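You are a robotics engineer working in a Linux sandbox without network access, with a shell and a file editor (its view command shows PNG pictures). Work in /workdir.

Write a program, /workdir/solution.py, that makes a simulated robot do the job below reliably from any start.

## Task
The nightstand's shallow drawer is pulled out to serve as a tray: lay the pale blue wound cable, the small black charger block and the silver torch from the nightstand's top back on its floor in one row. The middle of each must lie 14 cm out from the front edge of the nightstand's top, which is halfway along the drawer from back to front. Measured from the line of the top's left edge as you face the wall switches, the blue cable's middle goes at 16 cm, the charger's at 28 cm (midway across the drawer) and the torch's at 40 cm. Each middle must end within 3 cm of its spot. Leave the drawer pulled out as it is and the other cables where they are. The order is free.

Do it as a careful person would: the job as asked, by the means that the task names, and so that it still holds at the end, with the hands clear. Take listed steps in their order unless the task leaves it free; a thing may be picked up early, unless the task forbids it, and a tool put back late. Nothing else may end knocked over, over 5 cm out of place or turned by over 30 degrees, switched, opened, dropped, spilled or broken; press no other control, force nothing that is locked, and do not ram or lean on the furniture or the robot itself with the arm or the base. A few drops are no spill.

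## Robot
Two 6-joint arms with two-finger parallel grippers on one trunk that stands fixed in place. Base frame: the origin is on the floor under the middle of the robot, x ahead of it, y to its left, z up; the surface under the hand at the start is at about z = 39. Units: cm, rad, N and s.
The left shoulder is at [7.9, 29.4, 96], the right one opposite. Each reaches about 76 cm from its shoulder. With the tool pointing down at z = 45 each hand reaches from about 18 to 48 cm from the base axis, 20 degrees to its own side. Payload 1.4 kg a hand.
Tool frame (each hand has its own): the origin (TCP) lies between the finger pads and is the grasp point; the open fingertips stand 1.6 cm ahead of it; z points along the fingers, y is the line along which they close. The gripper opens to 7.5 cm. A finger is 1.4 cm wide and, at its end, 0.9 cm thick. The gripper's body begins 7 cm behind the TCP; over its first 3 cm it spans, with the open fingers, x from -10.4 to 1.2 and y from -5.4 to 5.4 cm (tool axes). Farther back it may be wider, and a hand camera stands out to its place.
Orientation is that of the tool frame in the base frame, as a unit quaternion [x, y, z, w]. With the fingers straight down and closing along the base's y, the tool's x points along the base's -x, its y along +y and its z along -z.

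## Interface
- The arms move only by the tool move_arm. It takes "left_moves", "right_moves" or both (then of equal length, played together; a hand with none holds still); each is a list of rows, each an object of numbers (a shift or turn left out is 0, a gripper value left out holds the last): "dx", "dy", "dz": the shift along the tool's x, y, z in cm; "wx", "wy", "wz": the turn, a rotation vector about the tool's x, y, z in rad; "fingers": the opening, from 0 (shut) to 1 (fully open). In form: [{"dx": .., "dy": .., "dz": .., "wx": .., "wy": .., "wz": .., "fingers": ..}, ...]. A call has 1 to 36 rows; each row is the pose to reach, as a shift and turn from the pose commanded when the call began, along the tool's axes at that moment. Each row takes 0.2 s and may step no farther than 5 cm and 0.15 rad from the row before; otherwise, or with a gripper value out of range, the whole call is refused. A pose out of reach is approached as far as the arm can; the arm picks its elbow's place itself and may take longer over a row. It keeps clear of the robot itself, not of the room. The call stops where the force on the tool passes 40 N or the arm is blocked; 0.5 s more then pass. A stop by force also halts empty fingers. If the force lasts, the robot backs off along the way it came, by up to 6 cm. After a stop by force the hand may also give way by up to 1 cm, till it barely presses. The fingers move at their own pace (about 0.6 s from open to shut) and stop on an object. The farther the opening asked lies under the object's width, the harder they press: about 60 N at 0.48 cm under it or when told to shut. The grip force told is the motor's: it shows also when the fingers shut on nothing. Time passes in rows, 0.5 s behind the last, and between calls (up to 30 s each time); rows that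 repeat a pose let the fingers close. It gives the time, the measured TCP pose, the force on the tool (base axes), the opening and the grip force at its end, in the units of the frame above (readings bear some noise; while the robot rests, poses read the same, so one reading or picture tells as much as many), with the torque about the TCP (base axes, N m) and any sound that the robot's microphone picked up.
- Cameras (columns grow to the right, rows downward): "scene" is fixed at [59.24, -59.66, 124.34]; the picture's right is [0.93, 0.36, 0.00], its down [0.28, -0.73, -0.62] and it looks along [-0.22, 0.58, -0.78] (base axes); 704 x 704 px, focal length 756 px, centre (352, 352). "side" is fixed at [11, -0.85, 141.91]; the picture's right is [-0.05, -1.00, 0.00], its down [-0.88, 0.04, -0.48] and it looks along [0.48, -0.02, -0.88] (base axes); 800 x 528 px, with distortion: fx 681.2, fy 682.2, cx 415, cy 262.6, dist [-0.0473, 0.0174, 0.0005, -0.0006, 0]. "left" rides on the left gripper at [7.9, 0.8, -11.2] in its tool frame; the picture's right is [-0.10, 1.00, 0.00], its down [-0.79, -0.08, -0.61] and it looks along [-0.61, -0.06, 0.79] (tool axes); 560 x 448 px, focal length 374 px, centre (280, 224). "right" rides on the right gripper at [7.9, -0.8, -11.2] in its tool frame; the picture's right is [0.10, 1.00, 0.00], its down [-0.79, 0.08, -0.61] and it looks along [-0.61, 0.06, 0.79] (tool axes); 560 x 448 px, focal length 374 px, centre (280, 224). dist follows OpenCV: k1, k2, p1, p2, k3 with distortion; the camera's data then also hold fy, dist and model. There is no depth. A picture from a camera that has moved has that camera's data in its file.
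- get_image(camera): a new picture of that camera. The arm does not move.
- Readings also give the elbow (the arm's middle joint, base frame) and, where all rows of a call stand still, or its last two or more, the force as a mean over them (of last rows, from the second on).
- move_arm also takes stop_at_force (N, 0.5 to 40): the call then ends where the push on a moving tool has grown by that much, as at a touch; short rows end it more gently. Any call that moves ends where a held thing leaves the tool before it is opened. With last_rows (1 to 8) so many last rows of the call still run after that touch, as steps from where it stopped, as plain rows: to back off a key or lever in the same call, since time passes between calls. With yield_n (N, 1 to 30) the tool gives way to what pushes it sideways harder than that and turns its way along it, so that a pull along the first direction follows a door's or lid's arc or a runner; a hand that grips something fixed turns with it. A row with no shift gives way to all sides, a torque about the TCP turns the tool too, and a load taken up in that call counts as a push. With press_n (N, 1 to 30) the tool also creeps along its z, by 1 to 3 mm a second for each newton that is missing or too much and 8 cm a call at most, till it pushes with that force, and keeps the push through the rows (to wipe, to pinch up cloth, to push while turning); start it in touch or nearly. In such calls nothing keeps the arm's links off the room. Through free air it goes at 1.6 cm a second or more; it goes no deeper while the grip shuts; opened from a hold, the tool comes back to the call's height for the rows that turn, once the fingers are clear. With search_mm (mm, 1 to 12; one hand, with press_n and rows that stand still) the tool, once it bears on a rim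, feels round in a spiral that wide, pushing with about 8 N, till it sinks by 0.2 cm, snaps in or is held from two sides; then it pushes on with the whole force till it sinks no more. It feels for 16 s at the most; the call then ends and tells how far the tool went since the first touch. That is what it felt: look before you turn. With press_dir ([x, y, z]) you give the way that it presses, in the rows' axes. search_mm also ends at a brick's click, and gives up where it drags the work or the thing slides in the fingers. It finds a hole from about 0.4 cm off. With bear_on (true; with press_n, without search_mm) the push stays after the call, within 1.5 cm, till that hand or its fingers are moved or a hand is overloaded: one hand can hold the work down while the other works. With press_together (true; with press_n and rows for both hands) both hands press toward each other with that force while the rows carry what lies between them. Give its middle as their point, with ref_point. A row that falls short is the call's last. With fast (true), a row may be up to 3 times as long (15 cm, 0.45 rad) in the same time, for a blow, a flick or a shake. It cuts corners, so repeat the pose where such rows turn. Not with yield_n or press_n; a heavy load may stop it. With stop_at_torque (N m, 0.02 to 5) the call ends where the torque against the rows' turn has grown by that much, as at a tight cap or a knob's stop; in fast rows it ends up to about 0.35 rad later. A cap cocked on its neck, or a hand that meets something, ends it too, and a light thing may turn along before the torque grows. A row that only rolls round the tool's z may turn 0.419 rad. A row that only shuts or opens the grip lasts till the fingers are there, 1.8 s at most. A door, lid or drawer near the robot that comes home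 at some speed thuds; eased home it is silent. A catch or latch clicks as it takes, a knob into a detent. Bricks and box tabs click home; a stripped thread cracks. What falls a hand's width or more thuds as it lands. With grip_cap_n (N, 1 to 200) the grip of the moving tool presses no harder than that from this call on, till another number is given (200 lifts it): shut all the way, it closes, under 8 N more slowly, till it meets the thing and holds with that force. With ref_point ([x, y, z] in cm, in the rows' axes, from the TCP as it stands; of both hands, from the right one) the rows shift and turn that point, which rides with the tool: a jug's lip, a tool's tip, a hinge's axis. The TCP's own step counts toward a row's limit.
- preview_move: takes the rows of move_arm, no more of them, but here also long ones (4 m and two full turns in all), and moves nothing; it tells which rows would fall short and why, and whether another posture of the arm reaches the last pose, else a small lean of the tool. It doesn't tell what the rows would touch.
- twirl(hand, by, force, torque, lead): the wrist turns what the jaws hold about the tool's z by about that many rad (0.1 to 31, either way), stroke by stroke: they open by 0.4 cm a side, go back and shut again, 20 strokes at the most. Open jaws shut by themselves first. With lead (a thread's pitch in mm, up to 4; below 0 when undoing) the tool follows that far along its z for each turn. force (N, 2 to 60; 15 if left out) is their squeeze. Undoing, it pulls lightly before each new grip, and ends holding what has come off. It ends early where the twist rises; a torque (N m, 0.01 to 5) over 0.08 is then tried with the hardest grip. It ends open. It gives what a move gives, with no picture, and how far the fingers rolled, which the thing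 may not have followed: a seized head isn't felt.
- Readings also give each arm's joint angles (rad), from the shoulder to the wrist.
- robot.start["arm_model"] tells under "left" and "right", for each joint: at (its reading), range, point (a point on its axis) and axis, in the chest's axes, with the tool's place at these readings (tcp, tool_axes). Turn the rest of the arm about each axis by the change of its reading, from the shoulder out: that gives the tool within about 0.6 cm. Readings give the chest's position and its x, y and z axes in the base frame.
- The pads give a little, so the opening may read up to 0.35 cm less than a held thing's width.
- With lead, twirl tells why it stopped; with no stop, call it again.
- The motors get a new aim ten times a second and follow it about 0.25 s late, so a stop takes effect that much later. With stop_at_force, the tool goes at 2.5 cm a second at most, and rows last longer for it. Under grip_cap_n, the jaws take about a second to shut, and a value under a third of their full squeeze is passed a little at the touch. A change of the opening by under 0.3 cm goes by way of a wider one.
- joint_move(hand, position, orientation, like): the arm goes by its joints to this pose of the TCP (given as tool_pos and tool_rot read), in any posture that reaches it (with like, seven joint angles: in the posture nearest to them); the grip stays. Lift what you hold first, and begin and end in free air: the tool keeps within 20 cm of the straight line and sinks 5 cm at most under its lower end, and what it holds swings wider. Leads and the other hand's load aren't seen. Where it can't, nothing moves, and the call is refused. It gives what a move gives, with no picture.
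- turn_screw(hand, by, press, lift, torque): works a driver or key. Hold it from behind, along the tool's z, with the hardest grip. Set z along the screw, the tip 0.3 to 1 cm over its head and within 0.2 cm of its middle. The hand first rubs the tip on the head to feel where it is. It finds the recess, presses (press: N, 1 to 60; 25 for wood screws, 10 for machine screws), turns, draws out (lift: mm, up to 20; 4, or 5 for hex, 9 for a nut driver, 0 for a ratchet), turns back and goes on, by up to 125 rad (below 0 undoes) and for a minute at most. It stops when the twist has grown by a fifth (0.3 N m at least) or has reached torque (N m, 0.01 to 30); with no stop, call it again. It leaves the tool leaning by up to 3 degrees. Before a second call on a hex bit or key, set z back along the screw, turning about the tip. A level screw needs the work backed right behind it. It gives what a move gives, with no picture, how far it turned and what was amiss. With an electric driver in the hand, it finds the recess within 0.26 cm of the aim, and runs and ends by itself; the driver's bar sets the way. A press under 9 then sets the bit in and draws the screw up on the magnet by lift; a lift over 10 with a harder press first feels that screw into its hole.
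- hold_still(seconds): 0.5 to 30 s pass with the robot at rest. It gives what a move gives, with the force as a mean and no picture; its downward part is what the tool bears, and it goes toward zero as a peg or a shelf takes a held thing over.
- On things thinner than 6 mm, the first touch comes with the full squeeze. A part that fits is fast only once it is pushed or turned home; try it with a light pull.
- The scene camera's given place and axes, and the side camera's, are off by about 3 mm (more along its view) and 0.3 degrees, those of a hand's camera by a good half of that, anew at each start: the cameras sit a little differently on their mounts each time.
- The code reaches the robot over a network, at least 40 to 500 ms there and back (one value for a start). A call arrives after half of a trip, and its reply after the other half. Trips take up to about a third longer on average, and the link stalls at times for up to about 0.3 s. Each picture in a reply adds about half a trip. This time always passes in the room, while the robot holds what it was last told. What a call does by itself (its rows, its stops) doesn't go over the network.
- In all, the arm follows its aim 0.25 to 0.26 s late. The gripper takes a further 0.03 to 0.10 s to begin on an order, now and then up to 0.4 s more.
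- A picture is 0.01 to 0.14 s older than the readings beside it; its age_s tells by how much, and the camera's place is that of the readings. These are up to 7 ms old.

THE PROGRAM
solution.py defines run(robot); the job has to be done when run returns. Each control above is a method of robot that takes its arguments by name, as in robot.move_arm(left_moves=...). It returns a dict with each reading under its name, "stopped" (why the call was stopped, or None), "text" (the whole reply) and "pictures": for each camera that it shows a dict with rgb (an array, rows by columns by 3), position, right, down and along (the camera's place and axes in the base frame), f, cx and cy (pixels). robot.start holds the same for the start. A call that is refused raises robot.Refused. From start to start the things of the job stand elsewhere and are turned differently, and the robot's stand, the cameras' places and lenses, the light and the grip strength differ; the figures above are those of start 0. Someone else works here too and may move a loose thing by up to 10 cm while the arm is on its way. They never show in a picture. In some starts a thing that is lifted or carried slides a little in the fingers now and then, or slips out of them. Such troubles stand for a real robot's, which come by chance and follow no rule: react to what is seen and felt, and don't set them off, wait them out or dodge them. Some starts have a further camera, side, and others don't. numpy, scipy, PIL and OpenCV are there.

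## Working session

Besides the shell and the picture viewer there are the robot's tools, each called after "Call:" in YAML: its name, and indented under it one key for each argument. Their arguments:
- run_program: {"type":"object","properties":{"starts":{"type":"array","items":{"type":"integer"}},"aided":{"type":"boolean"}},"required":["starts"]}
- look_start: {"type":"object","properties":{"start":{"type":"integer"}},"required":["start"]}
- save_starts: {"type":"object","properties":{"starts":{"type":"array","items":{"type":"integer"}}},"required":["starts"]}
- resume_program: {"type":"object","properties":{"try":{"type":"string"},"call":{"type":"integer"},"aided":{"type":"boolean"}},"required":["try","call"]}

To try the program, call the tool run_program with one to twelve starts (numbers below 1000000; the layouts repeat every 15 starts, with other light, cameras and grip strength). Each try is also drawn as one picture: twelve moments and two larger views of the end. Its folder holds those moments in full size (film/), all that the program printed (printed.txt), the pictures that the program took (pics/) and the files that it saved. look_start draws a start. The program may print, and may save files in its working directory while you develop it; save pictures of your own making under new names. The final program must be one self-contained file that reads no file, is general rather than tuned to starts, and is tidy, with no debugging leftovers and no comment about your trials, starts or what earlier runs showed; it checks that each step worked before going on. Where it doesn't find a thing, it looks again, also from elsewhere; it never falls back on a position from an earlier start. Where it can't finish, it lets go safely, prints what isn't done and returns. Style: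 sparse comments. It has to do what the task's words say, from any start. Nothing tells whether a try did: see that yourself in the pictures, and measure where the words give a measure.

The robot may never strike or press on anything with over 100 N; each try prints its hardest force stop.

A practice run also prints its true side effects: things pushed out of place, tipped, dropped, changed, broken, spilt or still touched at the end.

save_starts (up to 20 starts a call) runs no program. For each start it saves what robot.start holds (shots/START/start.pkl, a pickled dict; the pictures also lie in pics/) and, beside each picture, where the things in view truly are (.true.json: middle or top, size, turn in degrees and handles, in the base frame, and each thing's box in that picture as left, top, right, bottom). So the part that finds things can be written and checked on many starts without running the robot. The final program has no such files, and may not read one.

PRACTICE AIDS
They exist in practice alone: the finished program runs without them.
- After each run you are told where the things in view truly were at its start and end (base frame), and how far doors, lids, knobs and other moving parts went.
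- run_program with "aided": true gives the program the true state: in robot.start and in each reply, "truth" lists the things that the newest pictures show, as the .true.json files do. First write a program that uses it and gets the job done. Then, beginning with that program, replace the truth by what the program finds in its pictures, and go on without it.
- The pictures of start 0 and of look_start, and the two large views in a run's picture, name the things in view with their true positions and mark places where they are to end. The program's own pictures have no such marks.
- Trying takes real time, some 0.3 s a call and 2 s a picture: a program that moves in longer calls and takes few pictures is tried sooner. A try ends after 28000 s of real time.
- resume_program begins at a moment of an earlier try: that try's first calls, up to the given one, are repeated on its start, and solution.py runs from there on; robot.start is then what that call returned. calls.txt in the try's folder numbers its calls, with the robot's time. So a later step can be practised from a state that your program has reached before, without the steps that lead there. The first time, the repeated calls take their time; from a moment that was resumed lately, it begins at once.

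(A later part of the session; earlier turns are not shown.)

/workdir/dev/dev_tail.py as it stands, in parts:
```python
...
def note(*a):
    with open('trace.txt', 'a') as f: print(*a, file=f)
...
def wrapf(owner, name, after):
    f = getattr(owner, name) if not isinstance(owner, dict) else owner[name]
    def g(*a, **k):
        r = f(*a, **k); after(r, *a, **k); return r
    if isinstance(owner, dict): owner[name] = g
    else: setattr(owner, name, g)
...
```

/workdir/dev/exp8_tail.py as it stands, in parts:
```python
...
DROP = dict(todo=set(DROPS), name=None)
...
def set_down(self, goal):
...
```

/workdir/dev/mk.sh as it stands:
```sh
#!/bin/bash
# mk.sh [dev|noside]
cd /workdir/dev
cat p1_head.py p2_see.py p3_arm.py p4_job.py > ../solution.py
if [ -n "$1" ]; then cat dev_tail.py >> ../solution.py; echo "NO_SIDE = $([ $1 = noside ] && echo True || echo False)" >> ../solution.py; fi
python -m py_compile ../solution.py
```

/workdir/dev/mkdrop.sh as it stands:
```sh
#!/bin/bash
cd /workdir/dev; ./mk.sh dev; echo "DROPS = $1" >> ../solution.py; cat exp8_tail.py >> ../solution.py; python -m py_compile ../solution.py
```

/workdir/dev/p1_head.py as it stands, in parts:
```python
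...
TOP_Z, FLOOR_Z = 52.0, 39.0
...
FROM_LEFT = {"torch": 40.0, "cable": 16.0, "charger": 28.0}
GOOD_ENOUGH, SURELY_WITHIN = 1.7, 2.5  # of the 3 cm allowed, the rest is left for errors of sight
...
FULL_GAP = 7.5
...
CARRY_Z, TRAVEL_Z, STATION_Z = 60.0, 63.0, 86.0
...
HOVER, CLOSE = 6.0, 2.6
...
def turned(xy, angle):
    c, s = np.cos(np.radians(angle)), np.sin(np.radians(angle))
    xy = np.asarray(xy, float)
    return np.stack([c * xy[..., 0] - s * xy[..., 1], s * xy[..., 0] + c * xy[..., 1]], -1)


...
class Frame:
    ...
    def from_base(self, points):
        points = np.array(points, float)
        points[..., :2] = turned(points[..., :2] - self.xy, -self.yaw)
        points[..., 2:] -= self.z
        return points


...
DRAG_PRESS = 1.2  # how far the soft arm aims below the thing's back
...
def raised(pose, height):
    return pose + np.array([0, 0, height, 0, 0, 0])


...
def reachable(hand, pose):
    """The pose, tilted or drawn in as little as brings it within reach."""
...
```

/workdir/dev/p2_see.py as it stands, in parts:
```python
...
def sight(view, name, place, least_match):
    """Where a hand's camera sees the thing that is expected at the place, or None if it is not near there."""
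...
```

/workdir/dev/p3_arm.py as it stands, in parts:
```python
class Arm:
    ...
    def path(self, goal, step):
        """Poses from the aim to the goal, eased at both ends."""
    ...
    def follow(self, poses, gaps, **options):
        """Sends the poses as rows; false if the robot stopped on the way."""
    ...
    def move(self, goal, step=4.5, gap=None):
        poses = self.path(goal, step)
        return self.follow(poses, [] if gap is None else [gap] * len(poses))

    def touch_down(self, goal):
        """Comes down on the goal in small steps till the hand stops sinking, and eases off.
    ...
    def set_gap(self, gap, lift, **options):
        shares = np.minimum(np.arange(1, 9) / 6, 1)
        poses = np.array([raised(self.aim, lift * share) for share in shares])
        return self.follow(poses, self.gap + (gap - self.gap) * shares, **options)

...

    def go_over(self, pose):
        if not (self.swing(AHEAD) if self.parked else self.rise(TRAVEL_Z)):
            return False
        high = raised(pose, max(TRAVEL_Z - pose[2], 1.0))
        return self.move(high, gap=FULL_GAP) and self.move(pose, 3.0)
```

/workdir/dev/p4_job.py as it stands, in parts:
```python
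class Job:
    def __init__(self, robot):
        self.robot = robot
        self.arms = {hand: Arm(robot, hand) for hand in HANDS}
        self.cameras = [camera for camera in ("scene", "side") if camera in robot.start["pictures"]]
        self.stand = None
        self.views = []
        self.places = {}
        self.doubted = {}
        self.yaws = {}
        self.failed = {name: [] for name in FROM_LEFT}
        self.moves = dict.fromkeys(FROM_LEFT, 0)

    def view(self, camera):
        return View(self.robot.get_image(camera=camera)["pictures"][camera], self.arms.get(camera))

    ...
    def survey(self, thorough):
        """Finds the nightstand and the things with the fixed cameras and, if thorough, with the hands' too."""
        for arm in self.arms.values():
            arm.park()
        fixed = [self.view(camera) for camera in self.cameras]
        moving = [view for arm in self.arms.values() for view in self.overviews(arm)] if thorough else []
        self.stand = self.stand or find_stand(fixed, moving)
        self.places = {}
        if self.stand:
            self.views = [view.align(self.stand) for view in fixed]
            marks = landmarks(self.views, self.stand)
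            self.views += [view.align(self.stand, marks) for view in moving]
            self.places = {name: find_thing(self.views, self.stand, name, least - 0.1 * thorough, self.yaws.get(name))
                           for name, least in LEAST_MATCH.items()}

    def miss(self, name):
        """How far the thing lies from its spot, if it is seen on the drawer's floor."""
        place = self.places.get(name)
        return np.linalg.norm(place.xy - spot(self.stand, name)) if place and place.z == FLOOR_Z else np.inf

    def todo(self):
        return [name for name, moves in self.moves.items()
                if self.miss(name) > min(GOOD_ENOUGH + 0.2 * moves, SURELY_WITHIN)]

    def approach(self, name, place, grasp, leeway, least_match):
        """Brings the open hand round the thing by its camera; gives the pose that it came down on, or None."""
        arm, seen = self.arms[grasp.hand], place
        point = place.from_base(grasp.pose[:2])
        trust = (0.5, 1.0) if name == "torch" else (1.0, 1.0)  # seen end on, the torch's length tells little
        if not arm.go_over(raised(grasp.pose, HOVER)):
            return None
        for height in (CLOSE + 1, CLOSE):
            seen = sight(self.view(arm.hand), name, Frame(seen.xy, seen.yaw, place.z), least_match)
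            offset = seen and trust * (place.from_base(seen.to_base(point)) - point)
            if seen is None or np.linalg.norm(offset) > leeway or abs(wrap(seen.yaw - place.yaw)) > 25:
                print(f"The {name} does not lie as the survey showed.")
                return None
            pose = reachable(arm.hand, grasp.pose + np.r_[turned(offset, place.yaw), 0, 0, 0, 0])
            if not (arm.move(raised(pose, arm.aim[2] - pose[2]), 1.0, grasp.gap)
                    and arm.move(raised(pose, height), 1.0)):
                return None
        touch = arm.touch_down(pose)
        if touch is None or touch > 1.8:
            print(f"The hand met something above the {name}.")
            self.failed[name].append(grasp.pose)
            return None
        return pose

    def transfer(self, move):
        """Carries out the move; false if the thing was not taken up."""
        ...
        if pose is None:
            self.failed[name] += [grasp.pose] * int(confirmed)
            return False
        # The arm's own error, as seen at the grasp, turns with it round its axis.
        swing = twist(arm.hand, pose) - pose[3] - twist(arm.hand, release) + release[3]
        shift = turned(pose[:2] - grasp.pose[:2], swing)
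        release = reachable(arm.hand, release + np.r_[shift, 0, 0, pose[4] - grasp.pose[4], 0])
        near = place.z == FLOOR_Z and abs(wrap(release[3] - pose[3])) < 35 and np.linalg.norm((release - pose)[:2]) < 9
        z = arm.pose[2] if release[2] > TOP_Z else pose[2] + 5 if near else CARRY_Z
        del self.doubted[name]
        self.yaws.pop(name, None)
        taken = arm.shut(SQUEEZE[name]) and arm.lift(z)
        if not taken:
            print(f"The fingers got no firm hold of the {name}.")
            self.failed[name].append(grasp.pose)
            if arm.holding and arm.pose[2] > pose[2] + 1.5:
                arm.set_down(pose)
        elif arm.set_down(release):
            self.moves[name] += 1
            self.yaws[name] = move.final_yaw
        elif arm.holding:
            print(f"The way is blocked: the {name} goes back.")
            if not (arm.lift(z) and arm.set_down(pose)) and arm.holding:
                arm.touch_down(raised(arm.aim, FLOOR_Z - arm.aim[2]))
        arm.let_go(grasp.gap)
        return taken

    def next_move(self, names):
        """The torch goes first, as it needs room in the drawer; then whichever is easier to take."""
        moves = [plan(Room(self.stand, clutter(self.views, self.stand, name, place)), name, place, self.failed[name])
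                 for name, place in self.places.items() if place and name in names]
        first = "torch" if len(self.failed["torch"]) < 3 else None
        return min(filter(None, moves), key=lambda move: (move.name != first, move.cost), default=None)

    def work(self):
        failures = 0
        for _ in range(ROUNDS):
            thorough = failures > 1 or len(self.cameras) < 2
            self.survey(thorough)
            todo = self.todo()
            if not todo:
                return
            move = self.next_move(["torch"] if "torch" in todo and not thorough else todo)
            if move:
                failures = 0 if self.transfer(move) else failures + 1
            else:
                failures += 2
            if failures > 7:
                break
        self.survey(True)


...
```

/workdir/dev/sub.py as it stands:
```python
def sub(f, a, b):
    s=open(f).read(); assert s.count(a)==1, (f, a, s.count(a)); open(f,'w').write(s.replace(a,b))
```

```bash
cd /workdir/dev; cat p2_see.py; cat dev_tail.py; cat exp8_tail.py; cat tr.sh; cat sub.py
```

```text
WOODWORK = [block(*TOP, 20.0, TOP_Z), block(*PANEL, 37.8, PANEL_Z), block(*LEFT_SIDE, 38.0, SIDE_Z),
            block(*RIGHT_SIDE, 38.0, SIDE_Z), block(*FLOOR, 38.0, FLOOR_Z), block(43.0, 45.0, -42.7, 28.7, 20.0, 124.0)]
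DRAWER_MOUTH = np.array([(x, y, z) for x, z in ((FLOOR[0], PANEL_Z), (FLOOR[1], SIDE_Z)) for y in FLOOR[2:]])
FINGER = np.vstack([block(-0.8, 0.8, -0.15, 0.95, 0.0, 1.8), block(-10.4, 1.3, -0.15, 2.3, -7.0, -5.0)])
PALM = block(-10.4, 1.6, -5.6, 5.6, -10.0, -6.6)
LEAST_MATCH = {"torch": 0.6, "cable": 0.45, "charger": 0.6}
PRONGS = np.array([[(x, y, 1.15) for x in (1.8, 2.1, 2.4, 2.7) for y in (-0.7, -0.55, 0.55, 0.7)]])


def ramp(values, low, high):
    return np.clip((values - low) / (high - low), 0, 1)


def blurred(image, sigma):
    return cv2.GaussianBlur(image, (0, 0), sigma)


def grown(mask, radius):
    size = 2 * round(radius) + 1
    return cv2.dilate(mask.astype(np.uint8), cv2.getStructuringElement(cv2.MORPH_ELLIPSE, (size, size)))


def filled(outlines, shape):
    mask = np.zeros(shape, np.uint8)
    for outline in outlines:
        cv2.fillConvexPoly(mask, np.rint(outline * 16).astype(np.int32), 1, cv2.LINE_8, 4)
    return mask


def climb(score, start, steps):
    """The highest score near start, and the parameters that give it."""
    simplex = start + np.vstack([np.zeros(len(start)), np.diag(steps)])
    best = optimize.minimize(lambda p: -score(p), start, method="Nelder-Mead",
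                             options=dict(initial_simplex=simplex, xatol=0.05, fatol=np.inf, maxfev=200))
    return -best.fun, best.x


def highest(results):
    return max(results, key=lambda result: result[0])


def peaks(scores, count, spacing):
    found = np.argwhere(scores == ndimage.maximum_filter(scores, spacing))
    return found[np.argsort(-scores[tuple(found.T)])[:count]]


def surface(stand, height):
    """The map's cells as points at that height over the top and the drawer's floor."""
    return stand.to_base(np.dstack([MAP, np.where(ON_TOP, TOP_Z, FLOOR_Z) + height]))


class View:
    """A picture with its camera, and how much each pixel looks like wood or like one of the things."""

    def __init__(self, picture, arm=None):
        self.position = np.array(picture["position"], float)
        self.axes = np.array([picture[key] for key in ("right", "down", "along")], float)
        self.focal = np.array([picture["f"], picture.get("fy", picture["f"])])
        self.centre = np.array([picture["cx"], picture["cy"]]) - 0.5
        self.distortion = picture.get("dist", [0.0] * 5)
        red, green, blue = cv2.split(np.log(blurred(picture["rgb"].astype(np.float32), 0.7) + 6))
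        plain = red - green <= max(0.25, np.percentile(red - green, 10))
        redness = red - green - np.median((red - green)[plain])
        self.wood = ramp(redness, 0.17, 0.35)
        wooden = self.wood >= self.wood.max()
        tint = blue - red - np.median((blue - red)[plain])
        bluish = ramp(tint, 0.09, 0.2)
        light = green - np.median(red[wooden])
        shade = np.minimum(ndimage.uniform_filter((red - np.median(red[wooden])) * wooden, 41)
                           / (ndimage.uniform_filter(wooden * 1.0, 41) + 0.01), 0).astype(np.float32)
        self.looks = {"cable": (1 - self.wood) * bluish,
                      "torch": (1 - self.wood) * (1 - bluish) * ramp(light - shade, -0.25, 0.15),
                      "charger": (1 - self.wood) * (1 - bluish) * ramp(light - 2 * tint, 0.3, 0.0)}
        self.free = np.ones_like(self.wood)
        self.pivot, self.play, self.slack = self.position, 0.4, 0.25
        if arm:
            finger = FINGER + (0, arm.gap / 2, 0)
            parts = [rotation(arm.pose).apply(part) + arm.pose[:3] for part in (finger, finger * (1, -1, 1), PALM)]
            self.free -= self.silhouette(parts)
            self.pivot, self.play, self.slack = arm.pose[:3], 3.0, 0.75
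            mirrored = redness / max(np.median(redness[wooden]), 0.5)  # from near, the torch's flanks mirror the wood
            self.looks["torch"] = ramp(mirrored, 0.75, 0.45) * (1 - bluish) * ramp(light - shade, -0.5, -0.1)
        self.shows = {TOP_Z: self.free, FLOOR_Z: self.free}

    def project(self, points):
        p = (points - self.position) @ self.axes.T
        depth = np.maximum(p[..., 2], 0.5)
        x, y = p[..., 0] / depth, p[..., 1] / depth
        k1, k2, p1, p2, k3 = self.distortion
        r = np.minimum(x * x + y * y, 1.2)
        gain = 1 + r * (k1 + r * (k2 + r * k3))
        bent = [x * gain + 2 * p1 * x * y + p2 * (r + 2 * x * x), y * gain + p1 * (r + 2 * y * y) + 2 * p2 * x * y]
        return np.clip(np.stack(bent, -1) * self.focal + self.centre, -30000, 30000).astype(np.float32)

    def scale(self, point):
        return self.focal[0] / max((point - self.position) @ self.axes[2], 8.0)

    def sample(self, image, points, corner=(0, 0)):
        return cv2.remap(image, self.project(points) - np.float32(corner), None, cv2.INTER_LINEAR)

    def outlines(self, parts):
        return [cv2.convexHull(self.project(part))[:, 0] for part in parts]

    def silhouette(self, parts):
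        return filled(self.outlines(parts), self.wood.shape)

    def woodwork(self, stand):
        return self.silhouette([stand.to_base(part) for part in WOODWORK])

    def edges(self, sigma):
        """Weights that add up highest over a silhouette that covers the wood and runs along its rim."""
        around = blurred(self.wood * self.free, sigma) / (blurred(self.free, sigma) + 1e-3)
        return ((self.wood - around) / sigma + 0.03 * (around > 0.95)) * self.free

    def align(self, stand, marks=None):
        """Turns the camera within its play till it sees the nightstand, and the marks on it, where they are."""
        position, axes = self.position, self.axes

        def fit(angles, edges):
            turn = Rotation.from_rotvec(angles @ axes, degrees=True)
            self.position, self.axes = self.pivot + turn.apply(position - self.pivot), turn.apply(axes)
            score = (edges[0] * self.woodwork(stand)).sum() - 4 * (angles @ angles) / self.play**2
            if marks is not None and len(marks):
                score -= self.sample(edges[0], marks[None]).sum() * (CELL * self.scale(marks.mean(0))) ** 2
            return score

        grid = np.linspace(-2, 2, 9) * self.play
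        _, best = search(fit, [self], grid, grid, 3 + 2 * self.play)
        fit(best, [self.wood])
        top = self.silhouette([stand.to_base(WOODWORK[0])])
        mouth = self.silhouette([stand.to_base(DRAWER_MOUTH)])
        lid = self.silhouette([stand.to_base(block(*TOP, TOP_Z, TOP_Z))])
        self.shows = {TOP_Z: self.free * (top | self.woodwork(stand)), FLOOR_Z: self.free * (mouth > lid)}
        return self

    def mapped(self, image, stand, height):
        """The image laid onto the map, with zero where the surface is out of sight."""
        points = surface(stand, height)
        on_top, on_floor = (self.sample(image * self.shows[z], points) for z in (TOP_Z, FLOOR_Z))
        return on_top * within(MAP, TOP) + on_floor * within(MAP, FLOOR)

    def match(self, name, place, shown, close_up=False):
        """Up to 1 where, of the pixels shown, the thing's silhouette has its colour and the rim round it has not."""
        outlines = self.outlines([place.to_base(part) for part in SHAPES[name]])
        rim = max(round(0.8 * self.scale(place.to_base([0, 0, 1]))), 2)
        corners = np.vstack(outlines)
        low = np.maximum(corners.min(0).astype(int) - rim, 0)
        high = np.minimum(corners.max(0).astype(int) + rim + 2, self.wood.shape[::-1])
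        if (high <= low).any():
            return 0.0
        window = np.s_[low[1]:high[1], low[0]:high[0]]
        shown, look = shown[window], self.looks[name][window]
        body = filled([outline - low for outline in outlines], shown.shape)
        inside, around = body * shown, (cv2.blur(body * 255, (2 * rim + 1,) * 2) * (1 - body)) * shown
        whole = max(body.sum(), 1 if close_up else 0.7 * sum(map(cv2.contourArea, outlines)))
        contrast = (inside * look).sum() / (inside.sum() + 1) - (around * look).sum() / (around.sum() + 1)
        if name == "charger":
            contrast += 0.1 * self.sample(1 - self.wood[window], place.to_base(PRONGS), low).mean()
        return max(contrast, 0.0) * min(1.3 * inside.sum() / whole, 1.0)


def search(fit, views, xs, ys, sigma):
    """The three parameters at which fit(parameters, edges of the views) is highest: first on a grid, then finely."""
    coarse, fine = ([view.edges(s) for view in views] for s in (sigma, 3))
    scores = np.array([[fit(np.array([x, y, 0.0]), coarse) for y in ys] for x in xs])
    steps = np.full(3, xs[1] - xs[0])
    results = []
    for i, j in peaks(scores, 3, 3):
        _, rough = climb(lambda p: fit(p, coarse), np.array([xs[i], ys[j], 0.0]), steps)
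        results.append(climb(lambda p: fit(p, fine), rough, steps / 3))
    return highest(results)


def fit_stand(views, xs, ys):
    def fit(p, edges):
        return sum((edge * view.woodwork(Frame(p[:2], p[2]))).sum() for view, edge in zip(views, edges))

    return search(fit, views, xs, ys, 8)[1]


def find_stand(fixed, moving):
    """Where the nightstand stands: roughly by all views together, then by each fixed camera. None if unseen."""
    rough = fit_stand(fixed + moving, np.arange(38, 67, 1.5), np.arange(-15, 15.5, 1.5))
    near = np.linspace(-3, 3, 5)
    fits = [fit_stand([view], rough[0] + near, rough[1] + near) for view in fixed]
    mean = np.mean([p for p in fits if np.linalg.norm((p - rough)[:2]) < 5] or [rough], axis=0)
    stand = Frame(mean[:2], mean[2])
    seen = any(((view.wood - 0.3) * view.woodwork(stand)).sum() > 0 for view in fixed + moving)
    return stand if seen else None


def candidates(view, stand, name):
    """The likeliest places of the thing, by its footprint against the view laid onto the top and onto the floor."""
    yaws, kernels, found = np.arange(0, 180, 15), [], []
    for yaw in yaws:
        parts = [turned(part[:, :2], yaw)[:, ::-1].astype(np.float32) / CELL + 42 for part in SHAPES[name]]
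        body = filled([cv2.convexHull(part)[:, 0] for part in parts], (85, 85))
        rim = grown(body, 5) - grown(body, 2)
        kernels.append(body / body.sum() - rim / rim.sum())
    for level, ground in ((TOP_Z, TOP), (FLOOR_Z, WHOLE_FLOOR)):
        points = stand.to_base(np.dstack([MAP, np.full(ON_TOP.shape, level + 1.3)]))
        look = view.sample(view.looks[name] * view.shows[level], points) * within(MAP, ground)
        scores = [cv2.filter2D(look, -1, kernel, borderType=cv2.BORDER_CONSTANT) for kernel in kernels]
        best, which = np.max(scores, 0), np.argmax(scores, 0)
        found += [(best[i, j], Frame(stand.to_base(MAP[i, j]), stand.yaw + yaws[which[i, j]], level))
                  for i, j in peaks(best, 2, 25)]
    return [place for score, place in sorted(found, key=lambda guess: -guess[0])[:2] if score > 0.2]


def half_turns(name, place, step):
    """The place, and the same turned on the spot by that step again and again."""
    pivot = np.vstack(SHAPES[name])[:, :2].mean(0)
    return [Frame(place.to_base(pivot) - turned(pivot, place.yaw + turn), place.yaw + turn, place.z)
            for turn in range(0, 360, step)]


def find_thing(views, stand, name, least_match, likely_yaw=None):
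    """Where the thing lies, or None if no view shows it well enough."""
    def matches(place):
        return [view.match(name, place, view.shows[place.z]) for view in views]

    def fitted(start):
        score, p = climb(lambda p: sum(matches(Frame(p[:2], 10 * p[2], start.z))),
                         np.r_[start.xy, start.yaw / 10], [0.6, 0.6, 1.0])
        return score, Frame(p[:2], wrap(10 * p[2]), start.z)

    def merit(score, place):
        if place.z == TOP_Z:  # at the top's edge, only the flank that stands out past the wood tells head from tail
            score = (score + sum(view.match(name, place, view.free) for view in views)) / 2
        return score + 0.03 * len(views) * (likely_yaw is not None and abs(wrap(place.yaw - likely_yaw)) < 45)

    guesses = [guess for view in views for guess in candidates(view, stand, name)]
    fits = [fitted(start) for guess in guesses for start in half_turns(name, guess, 90 if name == "charger" else 180)]
    if not fits:
        return None
    best = max((place for _, place in fits), key=lambda place: sum(sorted(matches(place))[-2:]))
    _, best = highest((merit(score, place), place) for score, place in fits
                      if place.z == best.z and np.linalg.norm(place.xy - best.xy) < 3)
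    return best if max(matches(best)) > least_match else None


def sight(view, name, place, least_match):
    """Where a hand's camera sees the thing that is expected at the place, or None if it is not near there."""
    def shifted(p):
        return Frame(place.xy + p[:2], place.yaw + 10 * p[2], place.z + p[3])

    def score(p):
        doubt = (p[:2] @ p[:2]) / 1.5**2 + (p[2] / 2) ** 2 + (p[3] / 0.7) ** 2
        return view.match(name, shifted(p), view.free, close_up=True) - 0.012 * doubt

    grid = [np.array([x, y, 0, 0]) for x in np.arange(-3, 3.1, 1.5) for y in np.arange(-3, 3.1, 1.5)]
    value, best = climb(score, max(grid, key=score), [0.6, 0.6, 0.8, 0.4])
    return shifted(best) if value > least_match else None


def clutter(views, stand, name=None, place=None):
    """The map's cells that no view shows to be bare wood, leaving out the thing named."""
    taken = np.zeros(ON_TOP.shape, bool)
    for height in (0.3, 1.4):
        layer = within(MAP, TOP, 0.8) | within(MAP, FLOOR, 0.8)
        ground = layer.copy()
        for view in views:
            bare = view.wood
            if name:
                own = view.silhouette([place.to_base(part) for part in SHAPES[name]])
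                bare = np.maximum(bare, grown(own, (0.8 + view.slack) * view.scale(place.to_base([0, 0, 1]))))
            layer &= grown(ground & (view.mapped(bare, stand, height) < 0.5), view.slack / CELL) > 0
        taken |= layer
    return taken


def landmarks(views, stand):
    """Points on the small loose things that the views show."""
    taken = clutter(views, stand)
    wide = grown(grown(~taken, 3.0 / CELL) == 0, 4.0 / CELL) > 0
    inner = within(MAP, TOP, 3.0) | within(MAP, FLOOR, 3.0)
    return surface(stand, 0.9)[taken & inner & ~wide]




import pickle, time
np.set_printoptions(precision=1, suppress=True, linewidth=200)
LOG, TR, ST = [], {}, dict(pics=0)
def truth_things(reply):
    out = {}
    for t in reply.get('truth', []):
        n = t['name']
        if n == 'wound cable': n = {7.4: 'cable', 9.6: 'white', 10.2: 'dark'}.get(max(t['size']), 'other')
        if n == 'nightstand drawer': n = 'floor' if 'top' in t else 'drawer'
        out[n] = t
    return out
def tplace(name):
    t = TR.get(name)
    return t and Frame(np.array(t['centre'][:2]), t['yaw'] + (90 if name == 'charger' else 0), TOP_Z if t['centre'][2] > 48 else FLOOR_Z)
def note(*a):
    with open('trace.txt', 'a') as f: print(*a, file=f)
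def _view(self, camera):
    r = self.robot.get_image(camera=camera); TR.update(truth_things(r))
    LOG.append(dict(cam=camera, pic=r['pictures'][camera], truth=dict(TR), poses={h: a.pose.copy() for h, a in self.arms.items()}, gaps={h: a.gap for h, a in self.arms.items()}))
    return View(r['pictures'][camera], self.arms.get(camera))
Job.view = _view
def wrapf(owner, name, after):
    f = getattr(owner, name) if not isinstance(owner, dict) else owner[name]
    def g(*a, **k):
        r = f(*a, **k); after(r, *a, **k); return r
    if isinstance(owner, dict): owner[name] = g
    else: setattr(owner, name, g)
def a_survey(r, self, thorough):
    out = []
    for n in FROM_LEFT:
        p, t = self.places.get(n), tplace(n)
        out.append(f"{n[:5]} " + ("None" if p is None else f"{p.xy}{p.yaw:.0f} m{self.miss(n):.1f}" + (f" e{np.linalg.norm(p.xy - t.xy):.1f}/{wrap(p.yaw - t.yaw):.0f}" if t else "")))
    note(f"#{len(LOG)} survey{'T' if thorough else ''}", *out, 'D', [v for k, v in TR.get('drawer', {}).items() if k in ('slid', 'slid_to', 'travel', 'joint')] or TR.get('floor', {}).get('top'))
wrapf(Job, 'survey', a_survey)
wrapf(globals(), 'plan', lambda r, room, name, place, failed: note('  plan', name, r and (r.grasp.hand[0], r.grasp.pose, round(r.grasp.gap, 1), r.release[:4], round(r.cost))))
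def a_sight(r, view, name, place, least):
    t = tplace(name); LOG[-1].update(name=name, expect=(place.xy, place.yaw, place.z), seen=r and (r.xy, r.yaw, r.z))
    hd = LOG[-1]['poses'][LOG[-1]['cam']][3]
    note(f'  #{len(LOG)} sight', r and (turned(r.xy - place.xy, -hd), round(wrap(r.yaw - place.yaw)), round(r.z - place.z, 1)), 'vs truth', r and t and (turned(r.xy - t.xy, -hd), round(wrap(r.yaw - t.yaw))))
wrapf(globals(), 'sight', a_sight)
wrapf(Arm, 'touch_down', lambda r, self, goal: note('  touch', r and round(r, 2), (self.pose - goal)))
wrapf(Arm, 'set_gap', lambda r, self, gap, lift=0, **k: note('  gap', self.gap, self.pose - self.aim))
def a_follow(r, self, poses, gaps, **k):
    if self.gap < 4.6 and not len(gaps) and len(poses) > 3: note('   carry', round(self.gap, 2), 'z', round(self.pose[2]))
wrapf(Arm, 'follow', a_follow)
_print = print
def print(*a, file=None, **k):
    _print(*a, file=file, **k)
    if file is None: note('  >>', *a)
_run = run
def run(robot):
    robot.start['pictures'] = dict.fromkeys(['scene'] if NO_SIDE else ['scene', 'side'])
    try: _run(robot)
    finally: pickle.dump(LOG, open('log.pkl', 'wb'))


# practice harness: lets each thing go once near the top's front edge
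class Dropped(Exception): pass
DROP = dict(todo=set(DROPS), name=None)
_set_down, _transfer = Arm.set_down, Job.transfer
def set_down(self, goal):
    name, job = DROP['name'], DROP['job']
    if name in DROP['todo'] and self.aim[2] > 57 and goal[2] < 50:
        DROP['todo'].discard(name)
        rng = np.random.default_rng(int(abs(job.robot.start['right_tool_pos'][0] * 100 + job.stand.xy[0] * 1e4)) + len(name))
        at = rng.uniform(*DROPS[name])
        poses = self.path(raised(goal, self.aim[2] - goal[2]), 2.5)
        k = int(np.argmin(np.abs(job.stand.from_base(poses[:, :3])[:, 0] - at)))
        self.follow(poses, [0] * k + [5.5] * (len(poses) - k))
        note(f'  DROP {name} at {at:.1f}')
        raise Dropped
    return _set_down(self, goal)
def transfer(self, move):
    DROP.update(name=move.name, job=self)
    try: return _transfer(self, move)
    except Dropped:
        DROP['report'] = move.name
        return True
Arm.set_down, Job.transfer = set_down, transfer
def a_report(r, self, thorough):
    name = DROP.pop('report', None)
    if name and name in TR:
        t = TR[name]; note('  LANDED', name, self.stand.from_base(t['centre']), t['yaw'], t.get('tilt'), t.get('foot_top_z'))
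wrapf(Job, 'survey', a_report)
#!/bin/bash
sed 's/array//g; s/np.float64//g; s/ minf//g; s/  */ /g; s/\[ /[/g; s/ vs truth/ T/; s/[(),'"'"']//g; s/the commanded pose.*//; s/^\( gap [0-9.]*\).*/\1/; s/^\( touch [-0-9.]* \[[^ ]* [^ ]*\).*/\1]/' /workdir/runs/$1/trace.txt | awk '/^ (gap|touch|carry|#)/{printf "%s;", $0; next} {printf "\n%s", $0}' | cut -c1-420; echo
def sub(f, a, b):
    s=open(f).read(); assert s.count(a)==1, (f, a, s.count(a)); open(f,'w').write(s.replace(a,b))
```

```bash
cd /workdir/dev; cat > /tmp/ed.py <<'EOF'
import sys; sys.path.insert(0,'/workdir/dev')
from sub import sub
sub('p3_arm.py', '''    def go_over(self, pose):
''', '''    def go_over(self, pose, gap):
''')
sub('p3_arm.py', "return self.move(high, gap=FULL_GAP) and self.move(pose, 3.0)", "return self.move(high, gap=gap) and self.move(pose, 3.0)")
sub('p4_job.py', "if not arm.go_over(raised(grasp.pose, HOVER)):", "if not arm.go_over(raised(grasp.pose, HOVER), FULL_GAP):")
sub('p4_job.py', "z = arm.pose[2] if release[2] > TOP_Z else pose[2] + 5 if near else CARRY_Z", "z = arm.pose[2] if not grasp.lifts else pose[2] + 5 if near else CARRY_Z")
sub('p4_job.py', '''        self.yaws = {}
''', '''        self.laid = {}  # the turn of each thing that was last set down and not dropped
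''')
sub('p4_job.py', "self.yaws.get(name))", "self.laid.get(name))")
sub('p4_job.py', "self.yaws.pop(name, None)", "self.laid.pop(name, None)")
sub('p4_job.py', "self.yaws[name] = move.final_yaw", "self.laid[name] = move.final_yaw")
sub('p4_job.py', '''                if self.miss(name) > min(GOOD_ENOUGH + 0.2 * moves, SURELY_WITHIN)]''',
'''                if name not in self.laid or self.miss(name) > min(GOOD_ENOUGH + 0.2 * moves, SURELY_WITHIN)]''')
sub('p4_job.py', '''    def next_move(self, names):
''', '''    def drag(self, move):
        """Slides the thing with the shut fingertips on its back; false if they did not come to bear on it."""
        name, arm, place = move.name, self.arms[move.grasp.hand], self.places[move.name]
        self.failed[name].append(move.grasp.pose)
        self.laid.pop(name, None)
        if not arm.go_over(raised(move.release, HOVER), 0):
            return False
        seen = sight(self.view(arm.hand), name, place, 0.4) or place
        shift = np.r_[(seen.xy - place.xy).clip(-1.5, 1.5), 0, 0, 0, 0]
        start, end = (reachable(arm.hand, pose + shift) for pose in (move.grasp.pose, move.release))
        there = arm.move(raised(end, CLOSE), 2.0) and arm.move(raised(start, CLOSE), 1.0)
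        touch = arm.touch_down(start) if there else None
        bearing = touch is not None and abs(touch) < 1.2 and arm.move(raised(arm.aim, -DRAG_PRESS), 0.5)
        # The hand leaves on the level in any case, as it may be under the top.
        return arm.move(raised(end, arm.aim[2] - end[2]), 0.7) and bearing

    def next_move(self, names):
''')
sub('p4_job.py', '''                failures = 0 if self.transfer(move) else failures + 1
''', '''                carry_out = self.transfer if move.grasp.gap else self.drag
                failures = 0 if carry_out(move) else failures + 1
''')
EOF
python /tmp/ed.py; sed -n 1,20p p4_job.py; cat tdrop.py; ls /workdir/runs | tail -20
```

```text
class Job:
    def __init__(self, robot):
        self.robot = robot
        self.arms = {hand: Arm(robot, hand) for hand in HANDS}
        self.cameras = [camera for camera in ("scene", "side") if camera in robot.start["pictures"]]
        self.stand = None
        self.views = []
        self.places = {}
        self.doubted = {}
        self.laid = {}  # the turn of each thing that was last set down and not dropped
        self.failed = {name: [] for name in FROM_LEFT}
        self.moves = dict.fromkeys(FROM_LEFT, 0)

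    def view(self, camera):
        return View(self.robot.get_image(camera=camera)["pictures"][camera], self.arms.get(camera))

    def overviews(self, arm):
        """The drawer and the top, seen from above by the hand's camera."""
        arm.swing(AHEAD)
        y = 14.0 if arm.hand == "left" else -14.0
from tplan import *
from multiprocessing import Pool
def one(a):
    i,name,seed=a; rng=np.random.default_rng(seed)
    stand,other,P=scene(i)
    for n in ('torch','charger','cable'):
        if n==name: break
        P[n]=S.Frame(S.spot(stand,n),{'torch':30,'charger':-50}[n],39.)
    while 1:
        pl=S.Frame(stand.to_base([rng.uniform(-27,2),rng.uniform(-22,22)]),rng.uniform(-180,180),39.)
        pts=stand.from_base(pl.to_base(np.vstack(S.SHAPES[name])))
        m=other.copy()
        for n in P:
            if n!=name: m|=footprint(stand,n,P[n])
        if S.within(pts,(-28.2,6,-23.55,23.55)).all() and stand.from_base(pl.xy)[0]<1.5 and not (footprint(stand,name,pl)&m&~S.ON_TOP).any(): break
    P[name]=pl; out=[]; ok=solve(stand,other,P,name,out)
    return i,name,stand.from_base(pl.xy),pl.yaw,ok,out,stand.xy
if __name__=='__main__':
    N=int(sys.argv[1]); jobs=[((0,1,2,4,6,9,14,4,14)[k%9],n,k) for n in sys.argv[2].split(',') for k in range(N)]
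    with Pool(2) as p: R=p.map(one,jobs)
    pickle.dump(R,open('/tmp/drop.pkl','wb'))
    im=np.full((3*330,3*520,3),255,np.uint8)
    for i,name,xy,yaw,ok,out,sxy in R:
        r=list(S.SHAPES).index(name); c=int(round((sxy[0]-47)/5)); o=np.array([c*520+260,r*330+20])
        f=lambda p: tuple((o+np.array([-p[1],-p[0]])*10).astype(int).tolist())
        cv2.rectangle(im,f((0,23.5)),f((-28.2,-23.5)),(0,0,0),1); d=S.turned((1,0),yaw)*(3 if name=='torch' else 1.2)
        cv2.arrowedLine(im,f(xy-d),f(xy+d),((0,0,255) if "DRAG" in str(out) else (0,150,0)) if ok else (255,0,0),2)
    lib.save('/tmp/a.png',im)
    for n in S.SHAPES: print(n,np.mean([r[4] for r in R if r[1]==n]))
043_start82506
043_start82507
043_start82508
043_start82509
043_start82510
043_start82511
044_start61210
045_start82507
045_start82509
046_start50022
046_start61210
046_start61212
046_start61214
046_start82506
047_start50023
047_start61200
047_start61201
047_start61203
047_start61204
047_start61208
```

```bash
cd /workdir/dev; cat > /tmp/ed.py <<'EOF'
import sys; sys.path.insert(0,'/workdir/dev')
from sub import sub
sub('p4_job.py', '''        self.laid = {}  # the turn of each thing that was last set down and not dropped
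''', '''        self.yaws = {}
        self.laid = dict.fromkeys(FROM_LEFT, False)  # set down by the hand, rather than dropped or slid
''')
sub('p4_job.py', "self.laid.get(name))", "self.yaws.get(name))")
sub('p4_job.py', '''        del self.doubted[name]
        self.laid.pop(name, None)
''', '''        del self.doubted[name]
        self.laid[name], self.yaws[name] = False, None
''')
sub('p4_job.py', '''        self.failed[name].append(move.grasp.pose)
        self.laid.pop(name, None)
''', '''        self.failed[name].append(move.grasp.pose)
        self.laid[name], self.yaws[name] = False, None
''')
sub('p4_job.py', '''        elif arm.set_down(release):
            self.moves[name] += 1
            self.laid[name] = move.final_yaw
''', '''        elif arm.set_down(release) and arm.holding:
            self.moves[name] += 1
            self.laid[name], self.yaws[name] = grasp.lifts, move.final_yaw
''')
sub('p4_job.py', "if name not in self.laid or self.miss", "if not self.laid[name] or self.miss")
EOF
python /tmp/ed.py; cat >> dev_tail.py <<'EOF'
def a_drag(r, self, move): note('  DRAG done', r, self.arms[move.grasp.hand].pose - self.arms[move.grasp.hand].aim)
wrapf(Job, 'drag', a_drag)
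EOF
cat > exp9_tail.py <<'EOF'


# practice harness: first lays each thing close under the top's edge, as if it had fallen there
AWK = dict(todo=set(AWKWARD))
_into = into_drawer
def into_drawer(room, name, grasp):
    if name not in AWK['todo'] or grasp.held.z != TOP_Z:
        return _into(room, name, grasp)
    return _into(room, name, grasp)
EOF
./mkdrop.sh 'dict(torch=(-8, 0), cable=(-2, 3), charger=(-2, 3))'; grep -n "LANDED" /workdir/runs/047*/trace.txt
```

```text
/workdir/runs/047_start50023/trace.txt:11:  LANDED torch [-21.2  10.5  40.5] 59.0 174 [37.4, 43.7]
/workdir/runs/047_start50023/trace.txt:25:  LANDED charger [ 5.8  6.  53.1] -122.0 90 [52.0, 54.3]
/workdir/runs/047_start50023/trace.txt:54:  LANDED cable [-12.4  11.4  39.9] 88.0 10 [38.3, 41.5]
/workdir/runs/047_start61200/trace.txt:11:  LANDED torch [-10.3   1.8  41.2] 72.0 0 [39.0, 43.4]
/workdir/runs/047_start61200/trace.txt:34:  LANDED cable [ 2.1 15.2 52.9] -82.0 10 [51.3, 54.5]
/workdir/runs/047_start61200/trace.txt:57:  LANDED charger [ 2.4  7.2 53.1] -94.0 90 [52.0, 54.3]
/workdir/runs/047_start61201/trace.txt:15:  LANDED torch [-24.6  -4.4  41.2] 95.0 36 [38.0, 44.3]
/workdir/runs/047_start61201/trace.txt:52:  LANDED cable [ 1.1 16.9 39.9] 45.0 176 [38.6, 41.2]
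/workdir/runs/047_start61201/trace.txt:63:  LANDED charger [ 1.6  7.  53.1] -98.0 90 [52.0, 54.3]
/workdir/runs/047_start61203/trace.txt:11:  LANDED torch [-12.6 -10.8  41. ] 176.0 72 [38.0, 44.1]
/workdir/runs/047_start61203/trace.txt:31:  LANDED cable [ 3.  15.4 52.9] 34.0 10 [51.3, 54.5]
/workdir/runs/047_start61203/trace.txt:54:  LANDED charger [ 3.4  8.7 53.1] -75.0 90 [52.0, 54.3]
/workdir/runs/047_start61204/trace.txt:15:  LANDED torch [-10.7 -16.   42.3] -142.0 76 [38.4, 46.2]
/workdir/runs/047_start61204/trace.txt:41:  LANDED charger [ 4.4  5.3 53.1] -118.0 90 [52.0, 54.3]
/workdir/runs/047_start61204/trace.txt:64:  LANDED cable [ 1.2 21.6 52.9] 174.0 10 [51.3, 54.5]
/workdir/runs/047_start61208/trace.txt:11:  LANDED torch [-19.7   2.9  40.6] 69.0 143 [36.6, 44.5]
/workdir/runs/047_start61208/trace.txt:49:  LANDED cable [-11.    9.8  39.9] -46.0 10 [38.3, 41.5]
/workdir/runs/047_start61208/trace.txt:70:  LANDED charger [ 5.4  6.8 53.1] -89.0 90 [52.0, 54.3]
```

```bash
cd /workdir/dev; rm exp9_tail.py; python - <<'EOF'
from sub import sub
sub('exp8_tail.py', '''        k = int(np.argmin(np.abs(job.stand.from_base(poses[:, :3])[:, 0] - at)))
        self.follow(poses, [0] * k + [5.5] * (len(poses) - k))
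''', '''        g = DROP['move'].grasp
        if name == 'torch':
            k = int(np.argmin(np.abs(job.stand.from_base(poses[:, :3])[:, 0] - at)))
            self.follow(poses, [0] * k + [5.5] * (len(poses) - k))
        else:
            poses = self.path(raised(goal, self.aim[2] - goal[2]), 0.5)
            mid = poses[:, :2] + turned(g.held.xy - g.pose[:2], poses[:, 3] - g.pose[3])
            k = int(np.argmin(np.abs(job.stand.from_base(mid)[:, 0] - at)))
            self.move(poses[k], 2.5); self.move(raised(self.aim, -2.5), 1.5); self.set_gap(6.0, 0)
''')
sub('exp8_tail.py', "DROP.update(name=move.name, job=self)", "DROP.update(name=move.name, job=self, move=move)")
EOF
./mkdrop.sh 'dict(cable=(-3.0, -0.8), charger=(-2.8, -1.2))'
```

```text
(no output)
```

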